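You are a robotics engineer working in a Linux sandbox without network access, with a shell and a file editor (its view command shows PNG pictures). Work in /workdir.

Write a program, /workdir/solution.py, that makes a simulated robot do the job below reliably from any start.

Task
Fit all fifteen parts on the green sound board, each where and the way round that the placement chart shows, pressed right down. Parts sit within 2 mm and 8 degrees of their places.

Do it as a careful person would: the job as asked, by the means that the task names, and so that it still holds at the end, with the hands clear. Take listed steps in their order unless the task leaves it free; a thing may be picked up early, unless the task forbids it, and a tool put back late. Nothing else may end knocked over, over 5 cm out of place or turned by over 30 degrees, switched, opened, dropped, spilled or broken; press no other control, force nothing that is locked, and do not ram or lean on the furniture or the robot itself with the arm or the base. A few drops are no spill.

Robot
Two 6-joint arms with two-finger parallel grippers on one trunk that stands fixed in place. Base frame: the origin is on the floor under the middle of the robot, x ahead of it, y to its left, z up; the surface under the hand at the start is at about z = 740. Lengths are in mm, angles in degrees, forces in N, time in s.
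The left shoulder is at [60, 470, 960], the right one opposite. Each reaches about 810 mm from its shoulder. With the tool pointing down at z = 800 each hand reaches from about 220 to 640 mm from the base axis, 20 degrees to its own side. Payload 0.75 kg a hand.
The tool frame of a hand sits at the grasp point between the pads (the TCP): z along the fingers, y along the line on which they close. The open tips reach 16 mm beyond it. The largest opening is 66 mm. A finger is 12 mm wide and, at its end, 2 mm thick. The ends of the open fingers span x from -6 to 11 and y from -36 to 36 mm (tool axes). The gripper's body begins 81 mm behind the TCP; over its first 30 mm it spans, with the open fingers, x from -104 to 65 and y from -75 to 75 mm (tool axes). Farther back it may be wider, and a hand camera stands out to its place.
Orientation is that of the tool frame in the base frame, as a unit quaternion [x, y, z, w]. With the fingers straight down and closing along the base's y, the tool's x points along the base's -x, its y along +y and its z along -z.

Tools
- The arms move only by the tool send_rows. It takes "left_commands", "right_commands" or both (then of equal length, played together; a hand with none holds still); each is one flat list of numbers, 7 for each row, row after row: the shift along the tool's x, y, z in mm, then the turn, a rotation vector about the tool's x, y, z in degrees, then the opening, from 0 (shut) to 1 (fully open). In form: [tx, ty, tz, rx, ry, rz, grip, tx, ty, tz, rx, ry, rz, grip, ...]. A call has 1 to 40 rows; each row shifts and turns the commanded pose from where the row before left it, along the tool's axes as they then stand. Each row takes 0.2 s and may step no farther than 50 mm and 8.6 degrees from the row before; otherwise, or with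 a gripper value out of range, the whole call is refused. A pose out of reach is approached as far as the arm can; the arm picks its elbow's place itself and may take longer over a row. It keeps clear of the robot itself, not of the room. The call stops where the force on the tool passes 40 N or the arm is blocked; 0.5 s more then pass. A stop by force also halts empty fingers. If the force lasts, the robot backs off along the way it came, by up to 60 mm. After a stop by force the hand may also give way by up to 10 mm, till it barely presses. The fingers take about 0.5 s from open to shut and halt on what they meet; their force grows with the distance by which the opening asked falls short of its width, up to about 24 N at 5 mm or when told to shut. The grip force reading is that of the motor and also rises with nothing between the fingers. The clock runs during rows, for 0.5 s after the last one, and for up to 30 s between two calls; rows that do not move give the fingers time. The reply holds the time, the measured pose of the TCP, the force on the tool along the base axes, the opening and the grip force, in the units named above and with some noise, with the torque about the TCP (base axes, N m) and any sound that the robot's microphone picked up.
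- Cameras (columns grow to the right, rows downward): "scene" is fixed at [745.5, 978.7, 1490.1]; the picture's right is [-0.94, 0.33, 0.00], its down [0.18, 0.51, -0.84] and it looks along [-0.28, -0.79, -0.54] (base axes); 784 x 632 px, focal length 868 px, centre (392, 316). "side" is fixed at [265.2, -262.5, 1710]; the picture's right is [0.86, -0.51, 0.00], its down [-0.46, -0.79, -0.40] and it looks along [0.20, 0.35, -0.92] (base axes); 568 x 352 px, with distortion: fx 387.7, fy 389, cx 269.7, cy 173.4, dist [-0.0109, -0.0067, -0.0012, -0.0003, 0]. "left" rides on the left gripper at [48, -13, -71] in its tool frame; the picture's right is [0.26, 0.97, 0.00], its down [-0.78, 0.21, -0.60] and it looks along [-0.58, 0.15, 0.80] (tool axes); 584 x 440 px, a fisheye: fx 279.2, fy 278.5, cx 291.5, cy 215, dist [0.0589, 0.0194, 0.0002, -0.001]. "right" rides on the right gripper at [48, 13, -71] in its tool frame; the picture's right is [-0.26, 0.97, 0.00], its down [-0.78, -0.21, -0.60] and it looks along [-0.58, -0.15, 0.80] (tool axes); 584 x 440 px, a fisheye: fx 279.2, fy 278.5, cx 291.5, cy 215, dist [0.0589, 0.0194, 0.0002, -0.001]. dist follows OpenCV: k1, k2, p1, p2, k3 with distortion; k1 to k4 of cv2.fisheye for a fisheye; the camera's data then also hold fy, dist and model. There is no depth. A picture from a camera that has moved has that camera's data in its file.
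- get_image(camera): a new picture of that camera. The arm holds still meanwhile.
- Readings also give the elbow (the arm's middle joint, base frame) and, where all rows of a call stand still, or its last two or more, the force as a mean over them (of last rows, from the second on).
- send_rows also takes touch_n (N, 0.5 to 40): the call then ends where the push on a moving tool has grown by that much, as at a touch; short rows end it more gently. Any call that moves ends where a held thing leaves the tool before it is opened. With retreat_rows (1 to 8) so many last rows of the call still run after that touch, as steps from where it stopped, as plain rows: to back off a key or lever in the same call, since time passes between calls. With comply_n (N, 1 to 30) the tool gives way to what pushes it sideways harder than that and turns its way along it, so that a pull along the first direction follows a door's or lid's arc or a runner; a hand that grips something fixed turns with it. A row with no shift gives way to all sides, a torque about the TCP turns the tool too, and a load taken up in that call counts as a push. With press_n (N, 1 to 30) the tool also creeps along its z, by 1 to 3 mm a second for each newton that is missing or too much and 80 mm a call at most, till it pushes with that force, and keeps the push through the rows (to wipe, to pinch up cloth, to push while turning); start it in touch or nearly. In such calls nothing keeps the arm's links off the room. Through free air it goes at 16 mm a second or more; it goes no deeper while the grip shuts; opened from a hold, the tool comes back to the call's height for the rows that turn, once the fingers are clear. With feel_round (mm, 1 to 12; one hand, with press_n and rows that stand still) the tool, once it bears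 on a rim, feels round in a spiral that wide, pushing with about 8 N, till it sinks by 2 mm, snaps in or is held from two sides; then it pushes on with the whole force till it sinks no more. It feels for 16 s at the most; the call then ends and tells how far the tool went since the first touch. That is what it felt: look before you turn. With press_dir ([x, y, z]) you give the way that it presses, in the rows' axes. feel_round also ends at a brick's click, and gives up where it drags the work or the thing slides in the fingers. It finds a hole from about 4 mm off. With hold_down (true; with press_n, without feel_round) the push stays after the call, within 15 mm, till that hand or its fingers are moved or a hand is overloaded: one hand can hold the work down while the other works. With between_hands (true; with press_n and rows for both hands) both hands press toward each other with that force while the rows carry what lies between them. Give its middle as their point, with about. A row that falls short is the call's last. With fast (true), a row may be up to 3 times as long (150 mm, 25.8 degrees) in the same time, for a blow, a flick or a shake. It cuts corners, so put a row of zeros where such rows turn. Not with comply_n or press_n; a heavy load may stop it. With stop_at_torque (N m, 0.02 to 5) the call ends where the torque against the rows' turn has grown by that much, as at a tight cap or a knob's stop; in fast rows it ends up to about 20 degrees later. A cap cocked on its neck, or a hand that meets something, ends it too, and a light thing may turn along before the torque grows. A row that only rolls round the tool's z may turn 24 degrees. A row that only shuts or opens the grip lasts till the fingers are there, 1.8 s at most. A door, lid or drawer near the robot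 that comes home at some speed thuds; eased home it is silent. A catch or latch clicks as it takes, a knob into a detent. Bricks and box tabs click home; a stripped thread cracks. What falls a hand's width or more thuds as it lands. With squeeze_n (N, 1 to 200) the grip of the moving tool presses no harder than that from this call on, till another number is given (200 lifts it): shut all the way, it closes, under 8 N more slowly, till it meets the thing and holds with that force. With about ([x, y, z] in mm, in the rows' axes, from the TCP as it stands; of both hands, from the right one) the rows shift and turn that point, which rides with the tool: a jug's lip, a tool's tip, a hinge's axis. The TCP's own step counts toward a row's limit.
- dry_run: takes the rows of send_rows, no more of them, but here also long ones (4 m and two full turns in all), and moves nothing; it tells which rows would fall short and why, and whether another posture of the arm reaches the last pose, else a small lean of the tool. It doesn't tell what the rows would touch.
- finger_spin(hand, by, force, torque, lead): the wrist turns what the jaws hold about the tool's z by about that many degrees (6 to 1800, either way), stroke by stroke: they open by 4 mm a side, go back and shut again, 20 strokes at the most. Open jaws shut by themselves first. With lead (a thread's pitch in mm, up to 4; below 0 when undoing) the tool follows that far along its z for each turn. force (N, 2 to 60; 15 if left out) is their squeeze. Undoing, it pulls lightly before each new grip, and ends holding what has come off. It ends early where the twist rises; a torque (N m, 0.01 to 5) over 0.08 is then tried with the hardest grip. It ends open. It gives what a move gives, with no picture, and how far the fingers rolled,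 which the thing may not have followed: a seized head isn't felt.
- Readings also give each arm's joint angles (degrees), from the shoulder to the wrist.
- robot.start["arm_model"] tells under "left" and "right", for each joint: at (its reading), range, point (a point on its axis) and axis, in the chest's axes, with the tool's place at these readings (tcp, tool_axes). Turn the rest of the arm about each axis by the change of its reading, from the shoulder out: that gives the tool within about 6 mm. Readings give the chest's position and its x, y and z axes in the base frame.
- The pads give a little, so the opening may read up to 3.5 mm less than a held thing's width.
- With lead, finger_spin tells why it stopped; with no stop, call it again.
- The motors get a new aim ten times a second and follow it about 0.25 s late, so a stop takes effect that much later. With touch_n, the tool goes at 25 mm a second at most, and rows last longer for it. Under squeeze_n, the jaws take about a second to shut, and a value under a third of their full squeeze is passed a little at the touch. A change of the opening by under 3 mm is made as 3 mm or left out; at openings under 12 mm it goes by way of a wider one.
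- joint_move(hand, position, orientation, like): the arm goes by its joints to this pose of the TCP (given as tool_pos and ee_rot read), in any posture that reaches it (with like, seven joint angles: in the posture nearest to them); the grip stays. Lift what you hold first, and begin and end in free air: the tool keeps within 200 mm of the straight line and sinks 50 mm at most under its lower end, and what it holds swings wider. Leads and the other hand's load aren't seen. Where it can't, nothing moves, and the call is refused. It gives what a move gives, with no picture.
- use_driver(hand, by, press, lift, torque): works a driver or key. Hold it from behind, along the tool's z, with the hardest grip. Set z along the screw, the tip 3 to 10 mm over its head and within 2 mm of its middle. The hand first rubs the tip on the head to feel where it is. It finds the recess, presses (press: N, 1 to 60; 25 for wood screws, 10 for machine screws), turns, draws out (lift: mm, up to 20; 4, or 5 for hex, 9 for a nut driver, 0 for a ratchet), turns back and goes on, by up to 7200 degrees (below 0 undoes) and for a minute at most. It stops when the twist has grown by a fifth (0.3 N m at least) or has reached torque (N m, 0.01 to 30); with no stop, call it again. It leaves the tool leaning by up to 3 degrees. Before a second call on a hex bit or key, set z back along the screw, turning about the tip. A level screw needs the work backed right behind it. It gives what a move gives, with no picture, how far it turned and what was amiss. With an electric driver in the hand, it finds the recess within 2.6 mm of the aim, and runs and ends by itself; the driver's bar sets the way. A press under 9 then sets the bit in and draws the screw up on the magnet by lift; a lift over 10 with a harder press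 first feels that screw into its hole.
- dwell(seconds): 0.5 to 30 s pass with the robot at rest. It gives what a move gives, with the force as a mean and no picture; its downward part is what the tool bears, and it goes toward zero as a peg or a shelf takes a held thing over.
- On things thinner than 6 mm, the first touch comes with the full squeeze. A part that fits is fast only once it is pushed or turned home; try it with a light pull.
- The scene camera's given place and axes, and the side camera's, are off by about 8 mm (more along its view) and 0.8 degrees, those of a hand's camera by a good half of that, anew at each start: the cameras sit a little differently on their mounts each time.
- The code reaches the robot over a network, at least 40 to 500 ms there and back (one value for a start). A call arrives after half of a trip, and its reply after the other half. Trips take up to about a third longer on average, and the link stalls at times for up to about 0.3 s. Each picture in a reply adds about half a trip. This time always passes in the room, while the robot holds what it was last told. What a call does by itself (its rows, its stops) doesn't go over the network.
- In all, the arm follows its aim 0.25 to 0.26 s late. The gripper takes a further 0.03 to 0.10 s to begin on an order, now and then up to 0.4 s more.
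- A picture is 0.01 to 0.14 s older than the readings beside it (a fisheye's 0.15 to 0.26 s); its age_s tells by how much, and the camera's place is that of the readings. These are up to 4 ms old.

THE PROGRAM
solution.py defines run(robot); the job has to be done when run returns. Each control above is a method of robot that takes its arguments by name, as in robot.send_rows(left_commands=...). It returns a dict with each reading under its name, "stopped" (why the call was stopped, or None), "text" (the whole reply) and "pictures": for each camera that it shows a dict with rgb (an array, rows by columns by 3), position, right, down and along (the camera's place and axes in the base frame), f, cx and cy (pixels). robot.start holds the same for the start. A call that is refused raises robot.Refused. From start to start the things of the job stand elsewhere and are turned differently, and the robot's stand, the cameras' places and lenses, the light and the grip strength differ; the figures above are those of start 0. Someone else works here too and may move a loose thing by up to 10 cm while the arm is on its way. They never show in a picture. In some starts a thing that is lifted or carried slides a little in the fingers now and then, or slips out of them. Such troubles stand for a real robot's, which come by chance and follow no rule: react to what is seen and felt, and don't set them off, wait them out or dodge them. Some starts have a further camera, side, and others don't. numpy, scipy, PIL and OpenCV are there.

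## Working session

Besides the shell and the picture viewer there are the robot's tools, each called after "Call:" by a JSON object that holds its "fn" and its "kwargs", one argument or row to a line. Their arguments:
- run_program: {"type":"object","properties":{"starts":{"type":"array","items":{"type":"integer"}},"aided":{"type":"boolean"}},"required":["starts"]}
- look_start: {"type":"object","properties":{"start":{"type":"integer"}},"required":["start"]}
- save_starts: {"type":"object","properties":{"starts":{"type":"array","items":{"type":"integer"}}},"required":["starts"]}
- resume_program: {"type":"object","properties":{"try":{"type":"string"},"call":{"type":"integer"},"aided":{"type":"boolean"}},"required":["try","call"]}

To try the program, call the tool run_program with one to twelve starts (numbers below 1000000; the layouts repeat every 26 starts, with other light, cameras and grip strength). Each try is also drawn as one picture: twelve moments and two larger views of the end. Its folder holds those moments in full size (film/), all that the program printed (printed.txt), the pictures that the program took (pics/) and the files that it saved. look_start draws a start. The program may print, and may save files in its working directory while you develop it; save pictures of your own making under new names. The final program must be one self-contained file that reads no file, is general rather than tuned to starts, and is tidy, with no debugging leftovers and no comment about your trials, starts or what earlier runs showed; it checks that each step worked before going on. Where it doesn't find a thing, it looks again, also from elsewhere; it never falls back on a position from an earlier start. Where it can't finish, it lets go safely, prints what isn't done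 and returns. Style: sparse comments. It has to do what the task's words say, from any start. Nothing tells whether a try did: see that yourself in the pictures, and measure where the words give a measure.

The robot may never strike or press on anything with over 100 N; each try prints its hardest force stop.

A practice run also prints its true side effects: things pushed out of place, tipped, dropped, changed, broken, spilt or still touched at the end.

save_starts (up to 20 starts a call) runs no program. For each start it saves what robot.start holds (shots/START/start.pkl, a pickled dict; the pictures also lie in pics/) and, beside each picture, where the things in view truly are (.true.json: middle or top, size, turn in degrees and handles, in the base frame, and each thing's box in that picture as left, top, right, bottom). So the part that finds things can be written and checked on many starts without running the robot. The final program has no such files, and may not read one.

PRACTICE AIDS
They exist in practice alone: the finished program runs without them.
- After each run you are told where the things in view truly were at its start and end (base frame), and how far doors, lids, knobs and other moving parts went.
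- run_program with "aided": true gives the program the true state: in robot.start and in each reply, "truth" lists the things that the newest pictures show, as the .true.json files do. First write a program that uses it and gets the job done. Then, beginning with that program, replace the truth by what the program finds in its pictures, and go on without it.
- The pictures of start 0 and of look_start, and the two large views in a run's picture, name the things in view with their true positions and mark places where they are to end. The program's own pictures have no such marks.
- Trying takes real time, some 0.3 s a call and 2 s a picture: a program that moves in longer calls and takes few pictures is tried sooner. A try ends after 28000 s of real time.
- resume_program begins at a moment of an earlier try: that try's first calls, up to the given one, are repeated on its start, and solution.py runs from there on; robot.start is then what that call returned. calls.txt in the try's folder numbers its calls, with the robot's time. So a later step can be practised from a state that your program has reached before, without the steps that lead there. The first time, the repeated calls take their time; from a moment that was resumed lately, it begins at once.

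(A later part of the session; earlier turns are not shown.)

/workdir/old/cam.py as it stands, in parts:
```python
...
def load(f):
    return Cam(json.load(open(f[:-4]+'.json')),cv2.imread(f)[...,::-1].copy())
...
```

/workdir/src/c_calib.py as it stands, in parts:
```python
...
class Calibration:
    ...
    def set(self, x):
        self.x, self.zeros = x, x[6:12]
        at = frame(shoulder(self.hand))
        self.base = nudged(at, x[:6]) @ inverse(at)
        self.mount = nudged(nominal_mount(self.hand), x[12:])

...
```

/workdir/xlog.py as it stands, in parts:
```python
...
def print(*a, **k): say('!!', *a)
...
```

```bash
cd /workdir && cat src/e_shapes.py; cat xlog.py | head -120
```

```text
# ---------------------------------------------------------------- shapes

SLABS = np.array([X, Y, Z, -X, -Y, -Z])


def box(colour, x, y, z):
    """A span is a half width or a pair of ends."""
    low, high = np.array([(-s, s) if np.isscalar(s) else s for s in (x, y, z)], float).T
    return dict(colour=colour, normals=SLABS, offsets=np.r_[high, -low], low=low, high=high, wall=None)


def rod(colour, radius, span, at=(0, 0, 0), axis=2, y_most=np.inf):
    spans = [span if i == axis else (at[i] - radius, at[i] + radius) for i in range(3)]
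    spans[1] = (spans[1][0], min(spans[1][1], y_most))
    return dict(box(colour, *spans), wall=(np.array(at, float), np.arange(3) != axis, radius))


def outline(piece):
    corners = np.array(list(itertools.product(*zip(piece["low"], piece["high"]))))
    if not piece["wall"]:
        return corners
    at, across, radius = piece["wall"]
    rim = np.repeat(corners[[0, -1]], 24, 0)
    angles = np.radians(np.arange(48) * 15)
    rim[:, across] = at[across] + radius * np.c_[np.cos(angles), np.sin(angles)]
    return np.minimum(rim, piece["high"])


class Shape:
    """A union of convex pieces."""

    def __init__(self, *pieces):
        self.pieces = pieces
        self.colours = np.array([list(COLOURS).index(p["colour"]) for p in pieces])
        self.low, self.high = np.min([p["low"] for p in pieces], 0), np.max([p["high"] for p in pieces], 0)
        self.middle, self.radius = (self.low + self.high) / 2, norm(self.high - self.low) / 2
        self.corners = np.array(list(itertools.product(*zip(self.low, self.high))))
        self.hull = np.vstack([outline(piece) for piece in pieces])

    def cast(self, T, eye, rays):
        """For each frame and ray: how far along it the shape is met, and the facet (colour * 8 + face, or -1)."""
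        shape, T = T.shape[:-2] + rays.shape[:-1], T.reshape(-1, 4, 4)
        back, rays = T[:, :3, :3].swapaxes(1, 2).astype(np.float32), rays.reshape(-1, 3).T.astype(np.float32)
        eyes, ways, lengths = np.einsum("nij,nj->ni", back, eye - T[:, :3, 3]), back @ rays, (rays * rays).sum(0)
        d = np.hstack(ways)
        depth, facet = np.full(d.shape[1], np.inf, np.float32), np.full(d.shape[1], -1, np.int16)
        for colour, piece in zip(self.colours, self.pieces):
            to, size = (piece["low"] + piece["high"]) / 2 - eyes, (piece["high"] - piece["low"]) / 2
            beyond = ((to * to).sum(1, keepdims=True) - size @ size).astype(np.float32)
            near = np.flatnonzero((to[:, None].astype(np.float32) @ ways)[:, 0] ** 2 > lengths * beyond)
            r, owner = d[:, near], near // len(lengths) if len(T) > 1 else [0]
            slope = piece["normals"].astype(np.float32) @ r + np.float32(1e-9)
            t = (piece["offsets"] - eyes @ piece["normals"].T).astype(np.float32).T[:, owner] / slope
            enter, leave = np.where(slope < 0, t, -np.inf), np.where(slope > 0, t, np.inf).min(0)
            if piece["wall"]:
                at, across, radius = piece["wall"]
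                e, r = (eyes - at).T[across][:, owner], r[across].astype(float)
                a, b = (r * r).sum(0) + 1e-12, (e * r).sum(0)
                root = np.sqrt(np.maximum(b * b - a * ((e * e).sum(0) - radius ** 2), 0))
                enter, leave = np.vstack([enter, (-b - root) / a]), np.minimum(leave, (root - b) / a)
            first = enter.max(0)
            hit = (first < leave) & (first > 0) & (first < depth[near])
            depth[near[hit]], facet[near[hit]] = first[hit], colour * 8 + enter[:, hit].argmax(0)
        return depth.reshape(shape), facet.reshape(shape)


def part_shape(kind, *pieces):
    return Shape(*pieces, *[rod("metal", .72, (-PIN, 0), at) for at in pin_places(kind)])


def capacitor(kind, colour, r, h):
    return part_shape(kind, rod(colour, r, (0, h)), rod("white", r + .05, (.4, h - .4), y_most=-.785 * r),
                      rod("grey", r * .755, (h, h + .05)), box("white", r * .4, (-.9 * r, -.5 * r), (h, h + .1)))


def finger(side, width):
    """One tapered finger in the tool frame."""
    normals = np.array([[1, 0, .3], [-1, 0, .42], [0, side, .45], [0, -side, -.07], Z, -Z])
    through = np.array([[7.5, 0, 16], [-3.5, 0, 16], [0, side * (width / 2 + 1.5), 16],
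                        [0, side * width / 2, 16], [0, 0, 16], [0, 0, -42]])
    normals /= norm(normals, axis=1, keepdims=True)
    y = sorted([side * width / 2, side * (width / 2 + 28)])
    tip = dict(box("hand", 30, y, (-42, 16)), normals=normals, offsets=(normals * through).sum(1))
    return [tip, box("hand", (-31, 29), sorted([side * (width / 2 + 5), side * (width / 2 + 28)]), (-76, -38))]


def gripper(width):
    return Shape(*finger(1, width), *finger(-1, width), box("hand", 21, 77, (-102, -74)),
                 box("hand", (-41, 31), 22, (-200, -84)), box("hand", (-116, -40), 24, (-143, -94)))


PARTS = {
    "buzzer": part_shape("buzzer", rod("black", 8.5, (0, 12.3)), rod("white", 4.6, (12.3, 12.35))),
    "jack": part_shape("jack", box("black", 7.8, 5.4, (0, 12.9)), rod("metal", 4.5, (-8.5, -7.8), (0, 0, 6.9), 0),
                       rod("black", 3, (-8.55, -7.8), (0, 0, 6.9), 0)),
    "relay": part_shape("relay", box("sky", 7.7, 9.45, (0, 16))),
    "terminal": part_shape("terminal", box("green", 6, 7.95, (0, 15.8)),
                           *[rod("grey", 2.8, (15.8, 16.1), (0, y, 0)) for y in (-4, 4)],
                           *[box("black", (-6.05, -6), (y - 2.4, y + 2.4), (3, 8)) for y in (-4, 4)]),
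    "film cap": part_shape("film cap", box("yellow", 4.25, 9.5, (0, 16))),
    "choke": part_shape("choke", rod("holder", 7.5, (0, 3)), rod("copper", 6.7, (3, 14)), rod("holder", 7.5, (14, 17))),
    "volume": part_shape("volume", box("grey", 6.5, 7.45, (0, 8.8)), rod("white", 5.8, (8.8, 21.8))),
    "transformer": part_shape("transformer", box("grey", 4.1, 11, (0, 19.9)), box("yellow", 8.4, 6.1, (-.05, 15.6))),
    "small cap": capacitor("small cap", "brown", 6.5, 20.8),
    "large cap": capacitor("large cap", "navy", 9, 29.7),
    "voice module": part_shape("voice module", box("black", 3.45, 11.9, (0, 7)), box("red", (-.2, 2.1), 12.9, (7, 26.9)),
                               box("white", (-3.2, -.2), 7.9, (10.5, 22.9))),
    "amplifier": part_shape("amplifier", box("black", (-2.8, 6.9), 12.2, (0, 27.8)), box("black", (-7, -2.8), 8, (0, 12))),
}
ROUND = {"small cap", "large cap", "choke", "buzzer"}
EITHER_WAY = {"relay", "film cap", "transformer", "volume", "choke", "buzzer"}
PAD = Shape(box("pad", 90, 50, (0, 12)))
HOLDER = Shape(box("holder", 76, 104, (-14, -.1)), box("board", 62, 90, (-1, 0)),
               *[box("brass", (x - 4, x + 4), y, (0, 3)) for x in (-24, 18) for y in ((-103, -87), (87, 103))])
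LUMP = Shape(rod("black", 13, (-6, 14)))


# ---- development wrapper
import pickle, time, traceback, os
class Stop(BaseException): pass
LOG = dict(views=[], events=[], states={}, moves=[])
CFG = dict(steps=99, setbacks=8, restore=None, minutes=100)
ST = dict(n=0, t=0, truth=[], t0=time.time(), job=None, steps=0, setbacks=0, pictures=None)
np.set_printoptions(precision=1, suppress=True, linewidth=200)
_print = print
def say(*a):
    with open('log.txt', 'a') as f: _print(f"[{ST['n']} {(time.time() - ST['t0']) / 60:.0f}m]", *a, file=f)
def print(*a, **k): say('!!', *a)
def plain(t): return t and (t.kind, t.T.copy(), t.lead)
def ev(kind, **k): LOG['events'].append(dict(k, what=kind, n=ST['n'], t=ST['t']))
class Spy:
    def __init__(s, r): s.r, s.start, s.Refused = r, r.start, r.Refused
    def send_rows(s, **k):
        ST['n'] += 1; r = s.r.send_rows(**k); ST['t'] = r['time_s']; h = list(k)[0][:-9]
        LOG['moves'].append((ST['n'], h, r['time_s'], r[h + '_tool_pos'], r[h + '_contact_force'], r[h + '_width'], r['stopped'], [l for l in r['text'].split('\n') if 'heard' in l]))
        if 'short' in r['text']: say('short', [l for l in r['text'].split('\n') if 'short' in l])
        if 'heard' in r['text'] and 'snap' not in r['text']: say('heard', LOG['moves'][-1][-1])
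        return r
    def get_image(s, **k):
        ST['n'] += 1; r = s.r.get_image(**k); ST['truth'] = r.get('truth', []); return r
def wrap_(cls, name, after=None, before=None):
    f = getattr(cls, name) if cls else globals()[name]
    def g(*a, **k):
        if before: before(*a, **k)
        r = f(*a, **k)
        try: after and after(r, *a, **k)
        except Exception as e: say('LOGBUG', name, repr(e))
        return r
    setattr(cls, name, g) if cls else globals().__setitem__(name, g)
def face(t):
    u = t.T[2, :3]; return f'tilt {np.degrees(np.arccos(np.clip(u[2], -1, 1))):.0f} roll {heading(-u):.0f} yaw {heading(t.T[:3, 2] if abs(u[2]) < .8 else t.T[:3, 0]):.0f}'
def state(j):
    return dict(n=ST['n'], board=j.board, marks=(j.atlas.marks, j.atlas.patterns) if not LOG['states'] else None, clutter=j.clutter[::2, ::2].astype(np.float16), order=list(j.order), surveys=j.surveys,
                lists={k: [plain(t) for t in getattr(j, k)] for k in ('fixtures', 'loose', 'unknown')}, seated={k: plain(t) for k, t in j.seated.items()},
                arms=[dict(x=a.cal.x, q=a.q, aim=a.aim, slack=a.slack, opening=a.opening, camera_bias=a.camera_bias, width=a.width) for a in j.arms])
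def thing_(p): return Thing(p[0], dict(PARTS, holder=HOLDER, pad=PAD, unknown=LUMP)[p[0]], *p[1:])
def restore(j, S, marks):
    j.board, j.order, j.surveys = S['board'], S['order'], max(S['surveys'], 2); j.atlas = Atlas.__new__(Atlas); j.atlas.marks, j.atlas.patterns = marks
    j.clutter = S['clutter'].astype(np.float32).repeat(2, 0).repeat(2, 1)[:-1, :-1]
    for k, l in S['lists'].items(): setattr(j, k, [thing_(p) for p in l])
    j.seated = {k: thing_(p) for k, p in S['seated'].items()}
    for a, d in zip(j.arms, S['arms']): d = dict(d); a.cal.set(d.pop('x')); a.__dict__.update(d)
def on_look(v, arm):
    LOG['views'].append(dict(n=ST['n'], hand=arm.hand, T=v.T, q=arm.q.copy(), width=arm.width, truth=ST['truth'], tools={a.hand: a.pose for a in ST['job'].arms},
                             widths={a.hand: a.width for a in ST['job'].arms}, held={a.hand: plain(a.held) for a in ST['job'].arms}, things=[plain(t) for t in ST['job'].things()]))
wrap_(Arm, 'look', on_look)
wrap_(Bench, '__init__', before=lambda s, r: ST.update(job=s))
wrap_(Bench, 'calibrate', lambda r, s, arm, *a: say('cal', arm.hand, len(r[1]), len(arm.cal.sightings), r[0][:2, 3], abs(arm.cal.misses(r[0])).max(0).round(2).tolist() if r[1] else ''))
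wrap_(None, 'recognise', lambda r, *a: ST.update(rec=(int(r[1]), int(r[2]), r[3].kind, len(a[2]))))
wrap_(None, 'match', lambda r, *a: ST.setdefault('m', []).append(round(float(r), 1)))
def on_inspect(r, s, place, kinds):
    ev('inspect', place=place, part=plain(r))
    if not r or ST['steps'] or ST['rec'][1] < 600 and r.kind not in ROUND & EITHER_WAY: say('inspect', (place - s.board[:3, 3]).round(), r and (r.kind, face(r)), ST.get('rec'), ST.get('m', [])[-3:])
wrap_(Bench, 'inspect', on_inspect, lambda *a: ST.update(rec=None))
wrap_(Bench, 'survey', lambda r, s: say('survey', dict(s.missing()), len(s.fixtures), [(t.centre - s.board[:3, 3])[:2].round().tolist() for t in s.unknown]))
def on_step(s, name, step, part):
    if ST['steps'] >= CFG['steps'] or time.time() - ST['t0'] > 60 * CFG['minutes']: raise Stop
    ST['steps'] += 1; LOG['states'][ST['n']] = state(s); T = part.T @ step.grasp
    ev('step', name=name, part=plain(part), grasp=step.grasp, goal=step.goal, hand=step.arm.hand, last=step.last, opening=step.opening, release=step.release)
    say(name, 'FIT' if step.last else 'via', step.arm.hand, f'cost {step.cost:.1f} lean {np.degrees(np.arccos(-T[2, 2])):.0f} open {step.opening:.0f} at', (part.centre - s.board[:3, 3]).round(), face(part))
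wrap_(Job, 'carry_out', before=on_step)
wrap_(Job, 'pick', lambda r, s, part, step: (ev('picked', origin=step.arm.origin, part=plain(part), held=plain(step.arm.held), width=step.arm.width), CFG.get('verbose') and say(' picked', 'width', step.arm.width, round(np.ptp(step.arm.held.hull[:, 1]), 1), 'off', gap(step.arm.origin, part.T @ step.grasp))))
def on_hold(r, held, shots):
    ev('hold', before=plain(held), after=plain(r), shots=len(shots)); d = np.r_[r.centre - held.centre, gap(r.T, held.T)[3:]]
    if CFG.get('verbose') or abs(d[:3]).max() > 2 or abs(d[3:]).max() > 6: say(' show', d)
wrap_(None, 'fit_held', on_hold)
wrap_(Job, 'confirm', lambda r, s, part, step: (ev('confirm', ok=r, before=ST['was'], after=plain(part)), (CFG.get('verbose') or not r) and say(' confirm', r, gap(part.T, ST['was'][1]), ST['m'][0])), lambda s, part, step: ST.update(was=plain(part), m=[]))
wrap_(Atlas, 'correct', lambda r, s, v: (ev('atlas', before=v.T, after=r.T), CFG.get('verbose') and say(' atlas', gap(r.T, v.T))))
def on_lower(r, arm, point, target):
    ev('lower', left=r, miss=apply(arm.pose, point) - target)
    if r > .8 or CFG.get('verbose') or norm((apply(arm.pose, point) - target)[:2]) > 1: say(' lower', apply(arm.pose, point) - target)
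wrap_(Arm, 'lower', on_lower)
_bear = Push.bear
def bear_(p, twist):
    was = p.arm.snapped; r = _bear(p, twist)
    if not was: p.__dict__.setdefault('out', []).append((p.force, p.twist, *(apply(p.arm.pose, p.point) - p.target), p.arm.width))
    return r
Push.bear = bear_
def on_ease(r, p):
    out = getattr(p, 'out', []); ev('push', out=out, snapped=p.arm.snapped); t = [0] + [o[1] for o in out]
    say(' push' if p.arm.held else ' PRESS', 'SNAP' if p.arm.snapped else 'no', ' '.join((f'({o[1]:g})' if o[1] != a else '') + f'{-o[4]:.1f}' for o, a in zip(out, t)), 'F', out and out[-1][0], 'xy', out and (rz(-heading(p.axes[:, 2])) @ out[-1][2:5])[:2], f'q2 {p.arm.q[1]:.0f}')
wrap_(Push, 'ease', on_ease)
wrap_(Job, 'stands', lambda r, s, name, views: (ev('stands', name=name, ok=r), r or say(' stands', name, r)))
wrap_(Arm, 'caught', lambda r, a: say(' caught', r))
def on_recover(s):
    ST['setbacks'] += 1
    if ST['setbacks'] > CFG['setbacks']: raise Stop
wrap_(Job, 'recover', before=on_recover)
_run = run
def run(robot):
    if CFG['restore']:
        S, marks = pickle.loads(CFG['restore']); ST['n'] = S['n']; robot.start.setdefault('pictures', {})
        for h in SIDE: robot.start['pictures'].setdefault(h, dict(position=[0, 0, 0]))
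        survey, regret = Bench.survey, Job.regret
        Bench.find_board = lambda s: restore(s, S, marks)
        Job.rank = lambda s: 0
    if CFG.get('first'): Job.rank = lambda s: s.order.sort(key=lambda n: (CFG['first'] + [n]).index(n))
    try: _run(Spy(robot))
    except Stop: say('stopped early')
    except Exception: print(traceback.format_exc()[-900:])
    finally:
        j = ST['job']; say('end; seated', len(j.seated)); _print('seated', len(j.seated), 'steps', ST['steps'], 'setbacks', ST['setbacks'], f"{(time.time() - ST['t0']) / 60:.0f} min")
        if j.atlas: LOG['marks'] = (j.atlas.marks, j.atlas.patterns); LOG['states'][ST['n']] = state(j); LOG['cal'] = {a.hand: a.cal.x for a in j.arms}
        pickle.dump(LOG, open('log.pkl', 'wb'))
```

```bash
cd /workdir && grep -h "inspect.*volume" runs/04*/log.txt runs/038*/log.txt runs/037*/log.txt runs/036*/log.txt 2>/dev/null | cut -c1-170 | head -30; ls shots | head -40 | tr '\n' ' '; python - <<'E'
import json,glob
import numpy as np
for s in range(26):
    f=glob.glob(f'/workdir/shots/{s}/pics/*scene*.true.json')
    if not f: continue
    L=json.load(open(f[0]))
    L=L if isinstance(L,list) else L.get('things',L)
    if s==0: print(L[0], [t['name'] for t in L])
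    break
E
```

```text
[262 41m] inspect [161. 326.  -8.] ('volume', 'tilt 79 roll 78 yaw 176') (11294, 286, 'volume', 5) [-1.7, 1.7, 2.2]
[169 28m] inspect [216. 297.  -8.] None (8335, 1055, 'volume', 5) [-1.3, 1.4, 1.2]
[185 32m] inspect [160. 231.  -8.] None (894, 894, 'volume', 4) [0.2, 0.2, -0.1]
[195 35m] inspect [180. 303.  -8.] None (14190, 262, 'volume', 5) [1.4, 1.1, 1.3]
[229 39m] inspect [233. 286.   6.] None (-898, -898, 'volume', 5) [-4.4, 0.7, -4.7]
[246 42m] inspect [ 256. -131.   -8.] None (-5543, -5543, 'volume', 5) [0.8, 1.1, -0.2]
[202 35m] inspect [220. 238.  -8.] None (-5223, -5223, 'volume', 5) [-3.1, -3.1, -3.1]
[224 38m] inspect [124. 262.  -8.] None (2698, 24, 'volume', 5) [-0.1, -0.1, -0.1]
[231 40m] inspect [126. -46.  -8.] None (13128, 1068, 'volume', 3) [-0.9, -0.5, -0.4]
[1820 92m] inspect [-249.   30.   -7.] ('volume', 'tilt 93 roll -0 yaw -90') (21956, 2249, 'volume', 3) [4.6, 3.8, 1.7]
[1388 71m] inspect [163.  80.  -8.] None (-2413, -2413, 'volume', 5) [-1.3, -1.7, -1.8]
[1434 74m] inspect [ 219. -254.   -8.] ('volume', 'tilt 110 roll -165 yaw 178') (24017, 348, 'volume', 5) [0.2, 1.2, 1.6]
[1444 76m] inspect [ 207. -238.   -8.] None (-175, -175, 'volume', 5) [-0.5, -0.6, -0.5]
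[293 13m] inspect [239. 238.  -8.] None (-580, -580, 'volume', 5) [2.4, -2.4, -2.2]
0 1 10 11 12 13 14 15 16 17 18 19 2 20 21 22 23 24 25 26 27 3 4 5 6 7 8 9 {'name': 'buzzer', 'centre': [490.0, 264.0, 749.0], 'size': [17.0, 17.0, 19.0], 'yaw': -2.0, 'tilt': 0, 'foot_top_z': [740.0, 759.0], 'box': [376, 474, 391, 492]} ['buzzer', 'power jack', 'relay', 'terminal block', 'terminal block', 'film capacitor', 'choke coil', 'volume control', 'audio transformer', 'small capacitor', 'small capacitor', 'voice module', 'large capacitor', 'large capacitor', 'amplifier module', 'minus key']
```

```bash
cd /workdir && python - <<'E'
import json,glob
import numpy as np
B={s:(522,-20) for s in range(26)}
for s in (1,4,6,7,11,17,19,20,24): B[s]=(522,-120)
B.update({5:(572,-70),9:(572,-120),14:(572,-20),22:(522,-220)})
names=set()
for s in range(26):
    P={}
    for f in glob.glob(f'/workdir/shots/{s}/pics/*.true.json'):
        for t in json.load(open(f)):
            P[(t['name'],tuple(t['centre']))]=t
    parts=[t for t in P.values() if any(k in t['name'] for k in ('buzzer','jack','relay','terminal','capac','choke','volume','transformer','module'))]
    names|={t['name'] for t in P.values()}
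    c=np.array([t['centre'][:2] for t in parts])-B[s]
    print(s,len(parts),c.min(0),c.max(0),end=' | ')
print(names)
E
```

```text
Traceback (most recent call last):
  File "<stdin>", line 11, in <module>
TypeError: string indices must be integers, not 'str'
```

```bash
cd /workdir && python - <<'E'
import json,glob
import numpy as np
B={s:(522,-20) for s in range(26)}
for s in (1,4,6,7,11,17,19,20,24): B[s]=(522,-120)
B.update({5:(572,-70),9:(572,-120),14:(572,-20),22:(522,-220)})
names=set()
for s in range(26):
    P={}
    for f in glob.glob(f'/workdir/shots/{s}/pics/*.true.json'):
        L=json.load(open(f)); L=L if isinstance(L,list) else L['things']
        for t in L:
            if 'centre' in t: P[(t['name'],tuple(t['centre']))]=t
    parts=[t for t in P.values() if any(k in t['name'] for k in ('buzzer','jack','relay','terminal','capac','choke','volume','transformer','module'))]
    names|={t['name'] for t in P.values()}
    c=np.array([t['centre'][:2] for t in parts])-B[s]
    print(s,len(parts),c.min(0),c.max(0),end=' | ')
print(names)
E
```

```text
0 15 [-190. -286.] [128. 308.] | 1 15 [-200. -238.] [114. 303.] | 2 15 [-220. -316.] [117. 334.] | 3 15 [-223. -316.] [148. 318.] | 4 15 [-218. -301.] [111. 304.] | 5 15 [-241. -316.] [114. 319.] | 6 15 [-208. -301.] [105. 301.] | 7 15 [-222. -285.] [132. 298.] | 8 15 [-178. -310.] [179. 312.] | 9 15 [-195. -324.] [155. 281.] | 10 15 [-228. -287.] [149. 300.] | 11 15 [-205. -263.] [106. 322.] | 12 15 [-139. -302.] [125. 321.] | 13 15 [-218. -307.] [122. 352.] | 14 15 [-258. -298.] [100. 173.] | 15 15 [-229. -323.] [132. 297.] | 16 15 [-175. -295.] [185. 325.] | 17 15 [-232. -316.] [127. 303.] | 18 15 [-260. -299.] [184. 323.] | 19 15 [-191. -320.] [125. 315.] | 20 15 [-239. -307.] [136. 286.] | 21 15 [-248. -330.]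 [ 94. 316.] | 22 15 [-226. -321.] [144. 322.] | 23 15 [-237. -324.] [141. 317.] | 24 15 [-220. -237.] [118. 301.] | 25 15 [-229. -216.] [155. 345.] | {'pink parts tray', 'buzzer', 'minus key', 'terminal block', 'film capacitor', 'white parts tray', 'small capacitor', 'power jack', 'relay', 'amplifier module', 'large capacitor', 'audio transformer', 'choke coil', 'volume control', 'voice module'}
```

```bash
cd /workdir && export OMP_NUM_THREADS=1 && python - <<'E'
import pickle,numpy as np,cv2
ims=[]
for r in ('040_start70','040_start54','040_start62','040_start61'):
    L=pickle.load(open(f'runs/{r}/log.pkl','rb'))
    S=L['states'][min(L['states'])]
    c=S['clutter'].astype(np.float32)
    im=cv2.applyColorMap(np.clip((c-740),0,255).astype(np.uint8),cv2.COLORMAP_JET)
    b=S['board'][:2,3]
    def px(p): return (int((p[1]+680)/2),int((p[0]-220)/2))
    cv2.circle(im,px(b),4,(255,255,255),-1)
    for k,T,l in S['lists']['loose']: cv2.circle(im,px(T[:2,3]),3,(0,255,0),-1)
    for k,T,l in S['lists']['unknown']: cv2.circle(im,px(T[:2,3]),3,(0,0,255),-1)
    if r.endswith('70'): cv2.drawMarker(im,px((714,264)),(255,255,255))
    ims.append(im[::-1,::-1])
cv2.imwrite('/tmp/m.png',np.vstack([np.hstack(ims[:2]),np.hstack(ims[2:])]))
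E
```

```text
(no output)
```

View /tmp/m.png

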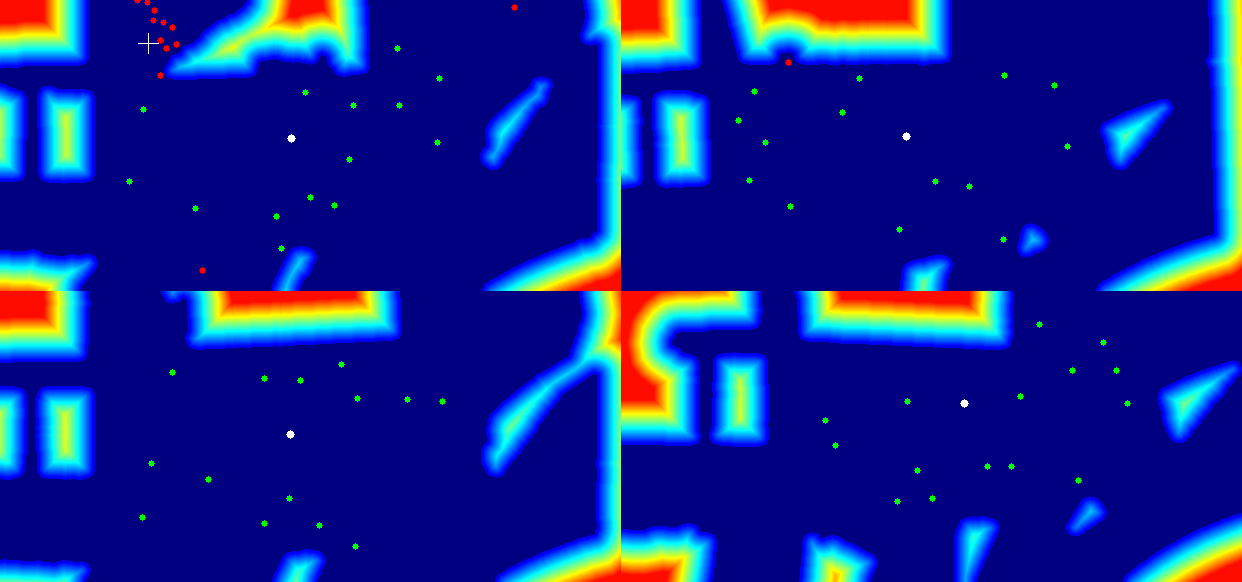

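```bash
cd /workdir && cat runs/04*/log.txt runs/038*/log.txt runs/037*/log.txt 2>/dev/null | grep "inspect.*('" | python -c "
import sys,re,numpy as np
R=[]
for l in sys.stdin:
    m=eval(l[l.rindex('['):]); z=float(re.search(r'inspect \[(.*?)\]',l).group(1).split()[2])
    R.append((max(max(m)/2.3,np.mean(m)/1.15),z,l.strip()[:150]))
R.sort(); print(len(R))
for r in R[:22]: print('%.2f'%r[0],r[2])
"
```

```text
120
0.87 [1434 74m] inspect [ 219. -254.   -8.] ('volume', 'tilt 110 roll -165 yaw 178') (24017, 348, 'volume', 5) [0.2, 1.2, 1.6]
0.96 [262 41m] inspect [161. 326.  -8.] ('volume', 'tilt 79 roll 78 yaw 176') (11294, 286, 'volume', 5) [-1.7, 1.7, 2.2]
1.10 [1450 76m] inspect [ -5. -36.   6.] ('buzzer', 'tilt 12 roll 120 yaw -26') (4171, 23, 'buzzer', 3) [0.9, 1.5, 1.4]
1.13 [1091 86m] inspect [ -4. -67.   7.] ('small cap', 'tilt 0 roll -71 yaw -1') (7771, 2240, 'small cap', 3) [-0.9, 2.6, 2.2]
1.16 [1553 78m] inspect [-209.   11.   -2.] ('terminal', 'tilt 90 roll -90 yaw -178') (13079, 896, 'terminal', 4) [1.2, 1.5, 1.3]
1.22 [1230 62m] inspect [  68. -214.    4.] ('voice module', 'tilt 0 roll 44 yaw 0') (10342, 10342, 'voice module', 3) [0.4, -0.3, 2.8]
1.22 [189 19m] inspect [  68. -216.    4.] ('voice module', 'tilt 0 roll 160 yaw 0') (15894, 15123, 'voice module', 3) [-2.1, 2.8, 2.8]
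1.22 [820 47m] inspect [  70. -217.    4.] ('voice module', 'tilt 0 roll 131 yaw -4') (13474, 13474, 'voice module', 3) [-0.6, 2.8, 1.2]
1.22 [271 38m] inspect [  68. -214.    8.] ('voice module', 'tilt 0 roll -69 yaw 1') (10105, 10105, 'voice module', 3) [1.2, -0.1, 2.8]
1.22 [796 65m] inspect [  69. -233.    8.] ('voice module', 'tilt 0 roll -138 yaw -1') (9986, 9986, 'voice module', 3) [1.3, -0.4, 2.8]
1.26 [1549 98m] inspect [  69. -233.    8.] ('voice module', 'tilt 0 roll -170 yaw -1') (9501, 9501, 'voice module', 3) [1.1, -0.5, 2.9]
1.30 [712 40m] inspect [  64. -215.    8.] ('voice module', 'tilt 0 roll 110 yaw -0') (14572, 11701, 'voice module', 3) [-0.9, 3.0, 1.8]
1.33 [196 35m] inspect [ 40. -31.   6.] ('transformer', 'tilt 0 roll 16 yaw 180') (10919, 2897, 'transformer', 3) [1.7, 1.0, 1.9]
1.35 [428 47m] inspect [  69. -233.    8.] ('voice module', 'tilt 0 roll 159 yaw -1') (10523, 10523, 'voice module', 3) [1.2, -0.4, 3.1]
1.39 [867 49m] inspect [  71. -210.    8.] ('voice module', 'tilt 0 roll 122 yaw -3') (17466, 11627, 'voice module', 3) [-0.6, 2.6, 2.8]
1.39 [661 41m] inspect [  72. -220.    4.] ('voice module', 'tilt 0 roll 145 yaw 1') (11888, 11888, 'voice module', 3) [1.8, -0.5, 3.2]
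1.39 [1238 63m] inspect [  67. -217.    8.] ('voice module', 'tilt 0 roll 104 yaw 0') (14157, 14157, 'voice module', 3) [-1.3, 3.2, 2.1]
1.39 [273 37m] inspect [  68. -214.    8.] ('voice module', 'tilt 0 roll 116 yaw 0') (15269, 15269, 'voice module', 3) [-1.5, 2.8, 3.2]
1.39 [728 42m] inspect [  80. -237.    8.] ('voice module', 'tilt 0 roll 133 yaw 5') (8009, 8009, 'voice module', 3) [-2.2, 2.8, 3.2]
1.43 [213 22m] inspect [  81. -234.    4.] ('voice module', 'tilt 0 roll -98 yaw 5') (12351, 9028, 'voice module', 3) [-0.4, 3.3, 1.6]
1.43 [894 68m] inspect [  69. -214.    8.] ('voice module', 'tilt 0 roll 137 yaw 1') (16152, 14996, 'voice module', 3) [-1.6, 2.9, 3.3]
1.48 [1091 57m] inspect [-6.  3.  7.] ('small cap', 'tilt 90 roll -11 yaw -20') (8478, 1421, 'small cap', 3) [3.3, 1.7, 0.1]
```

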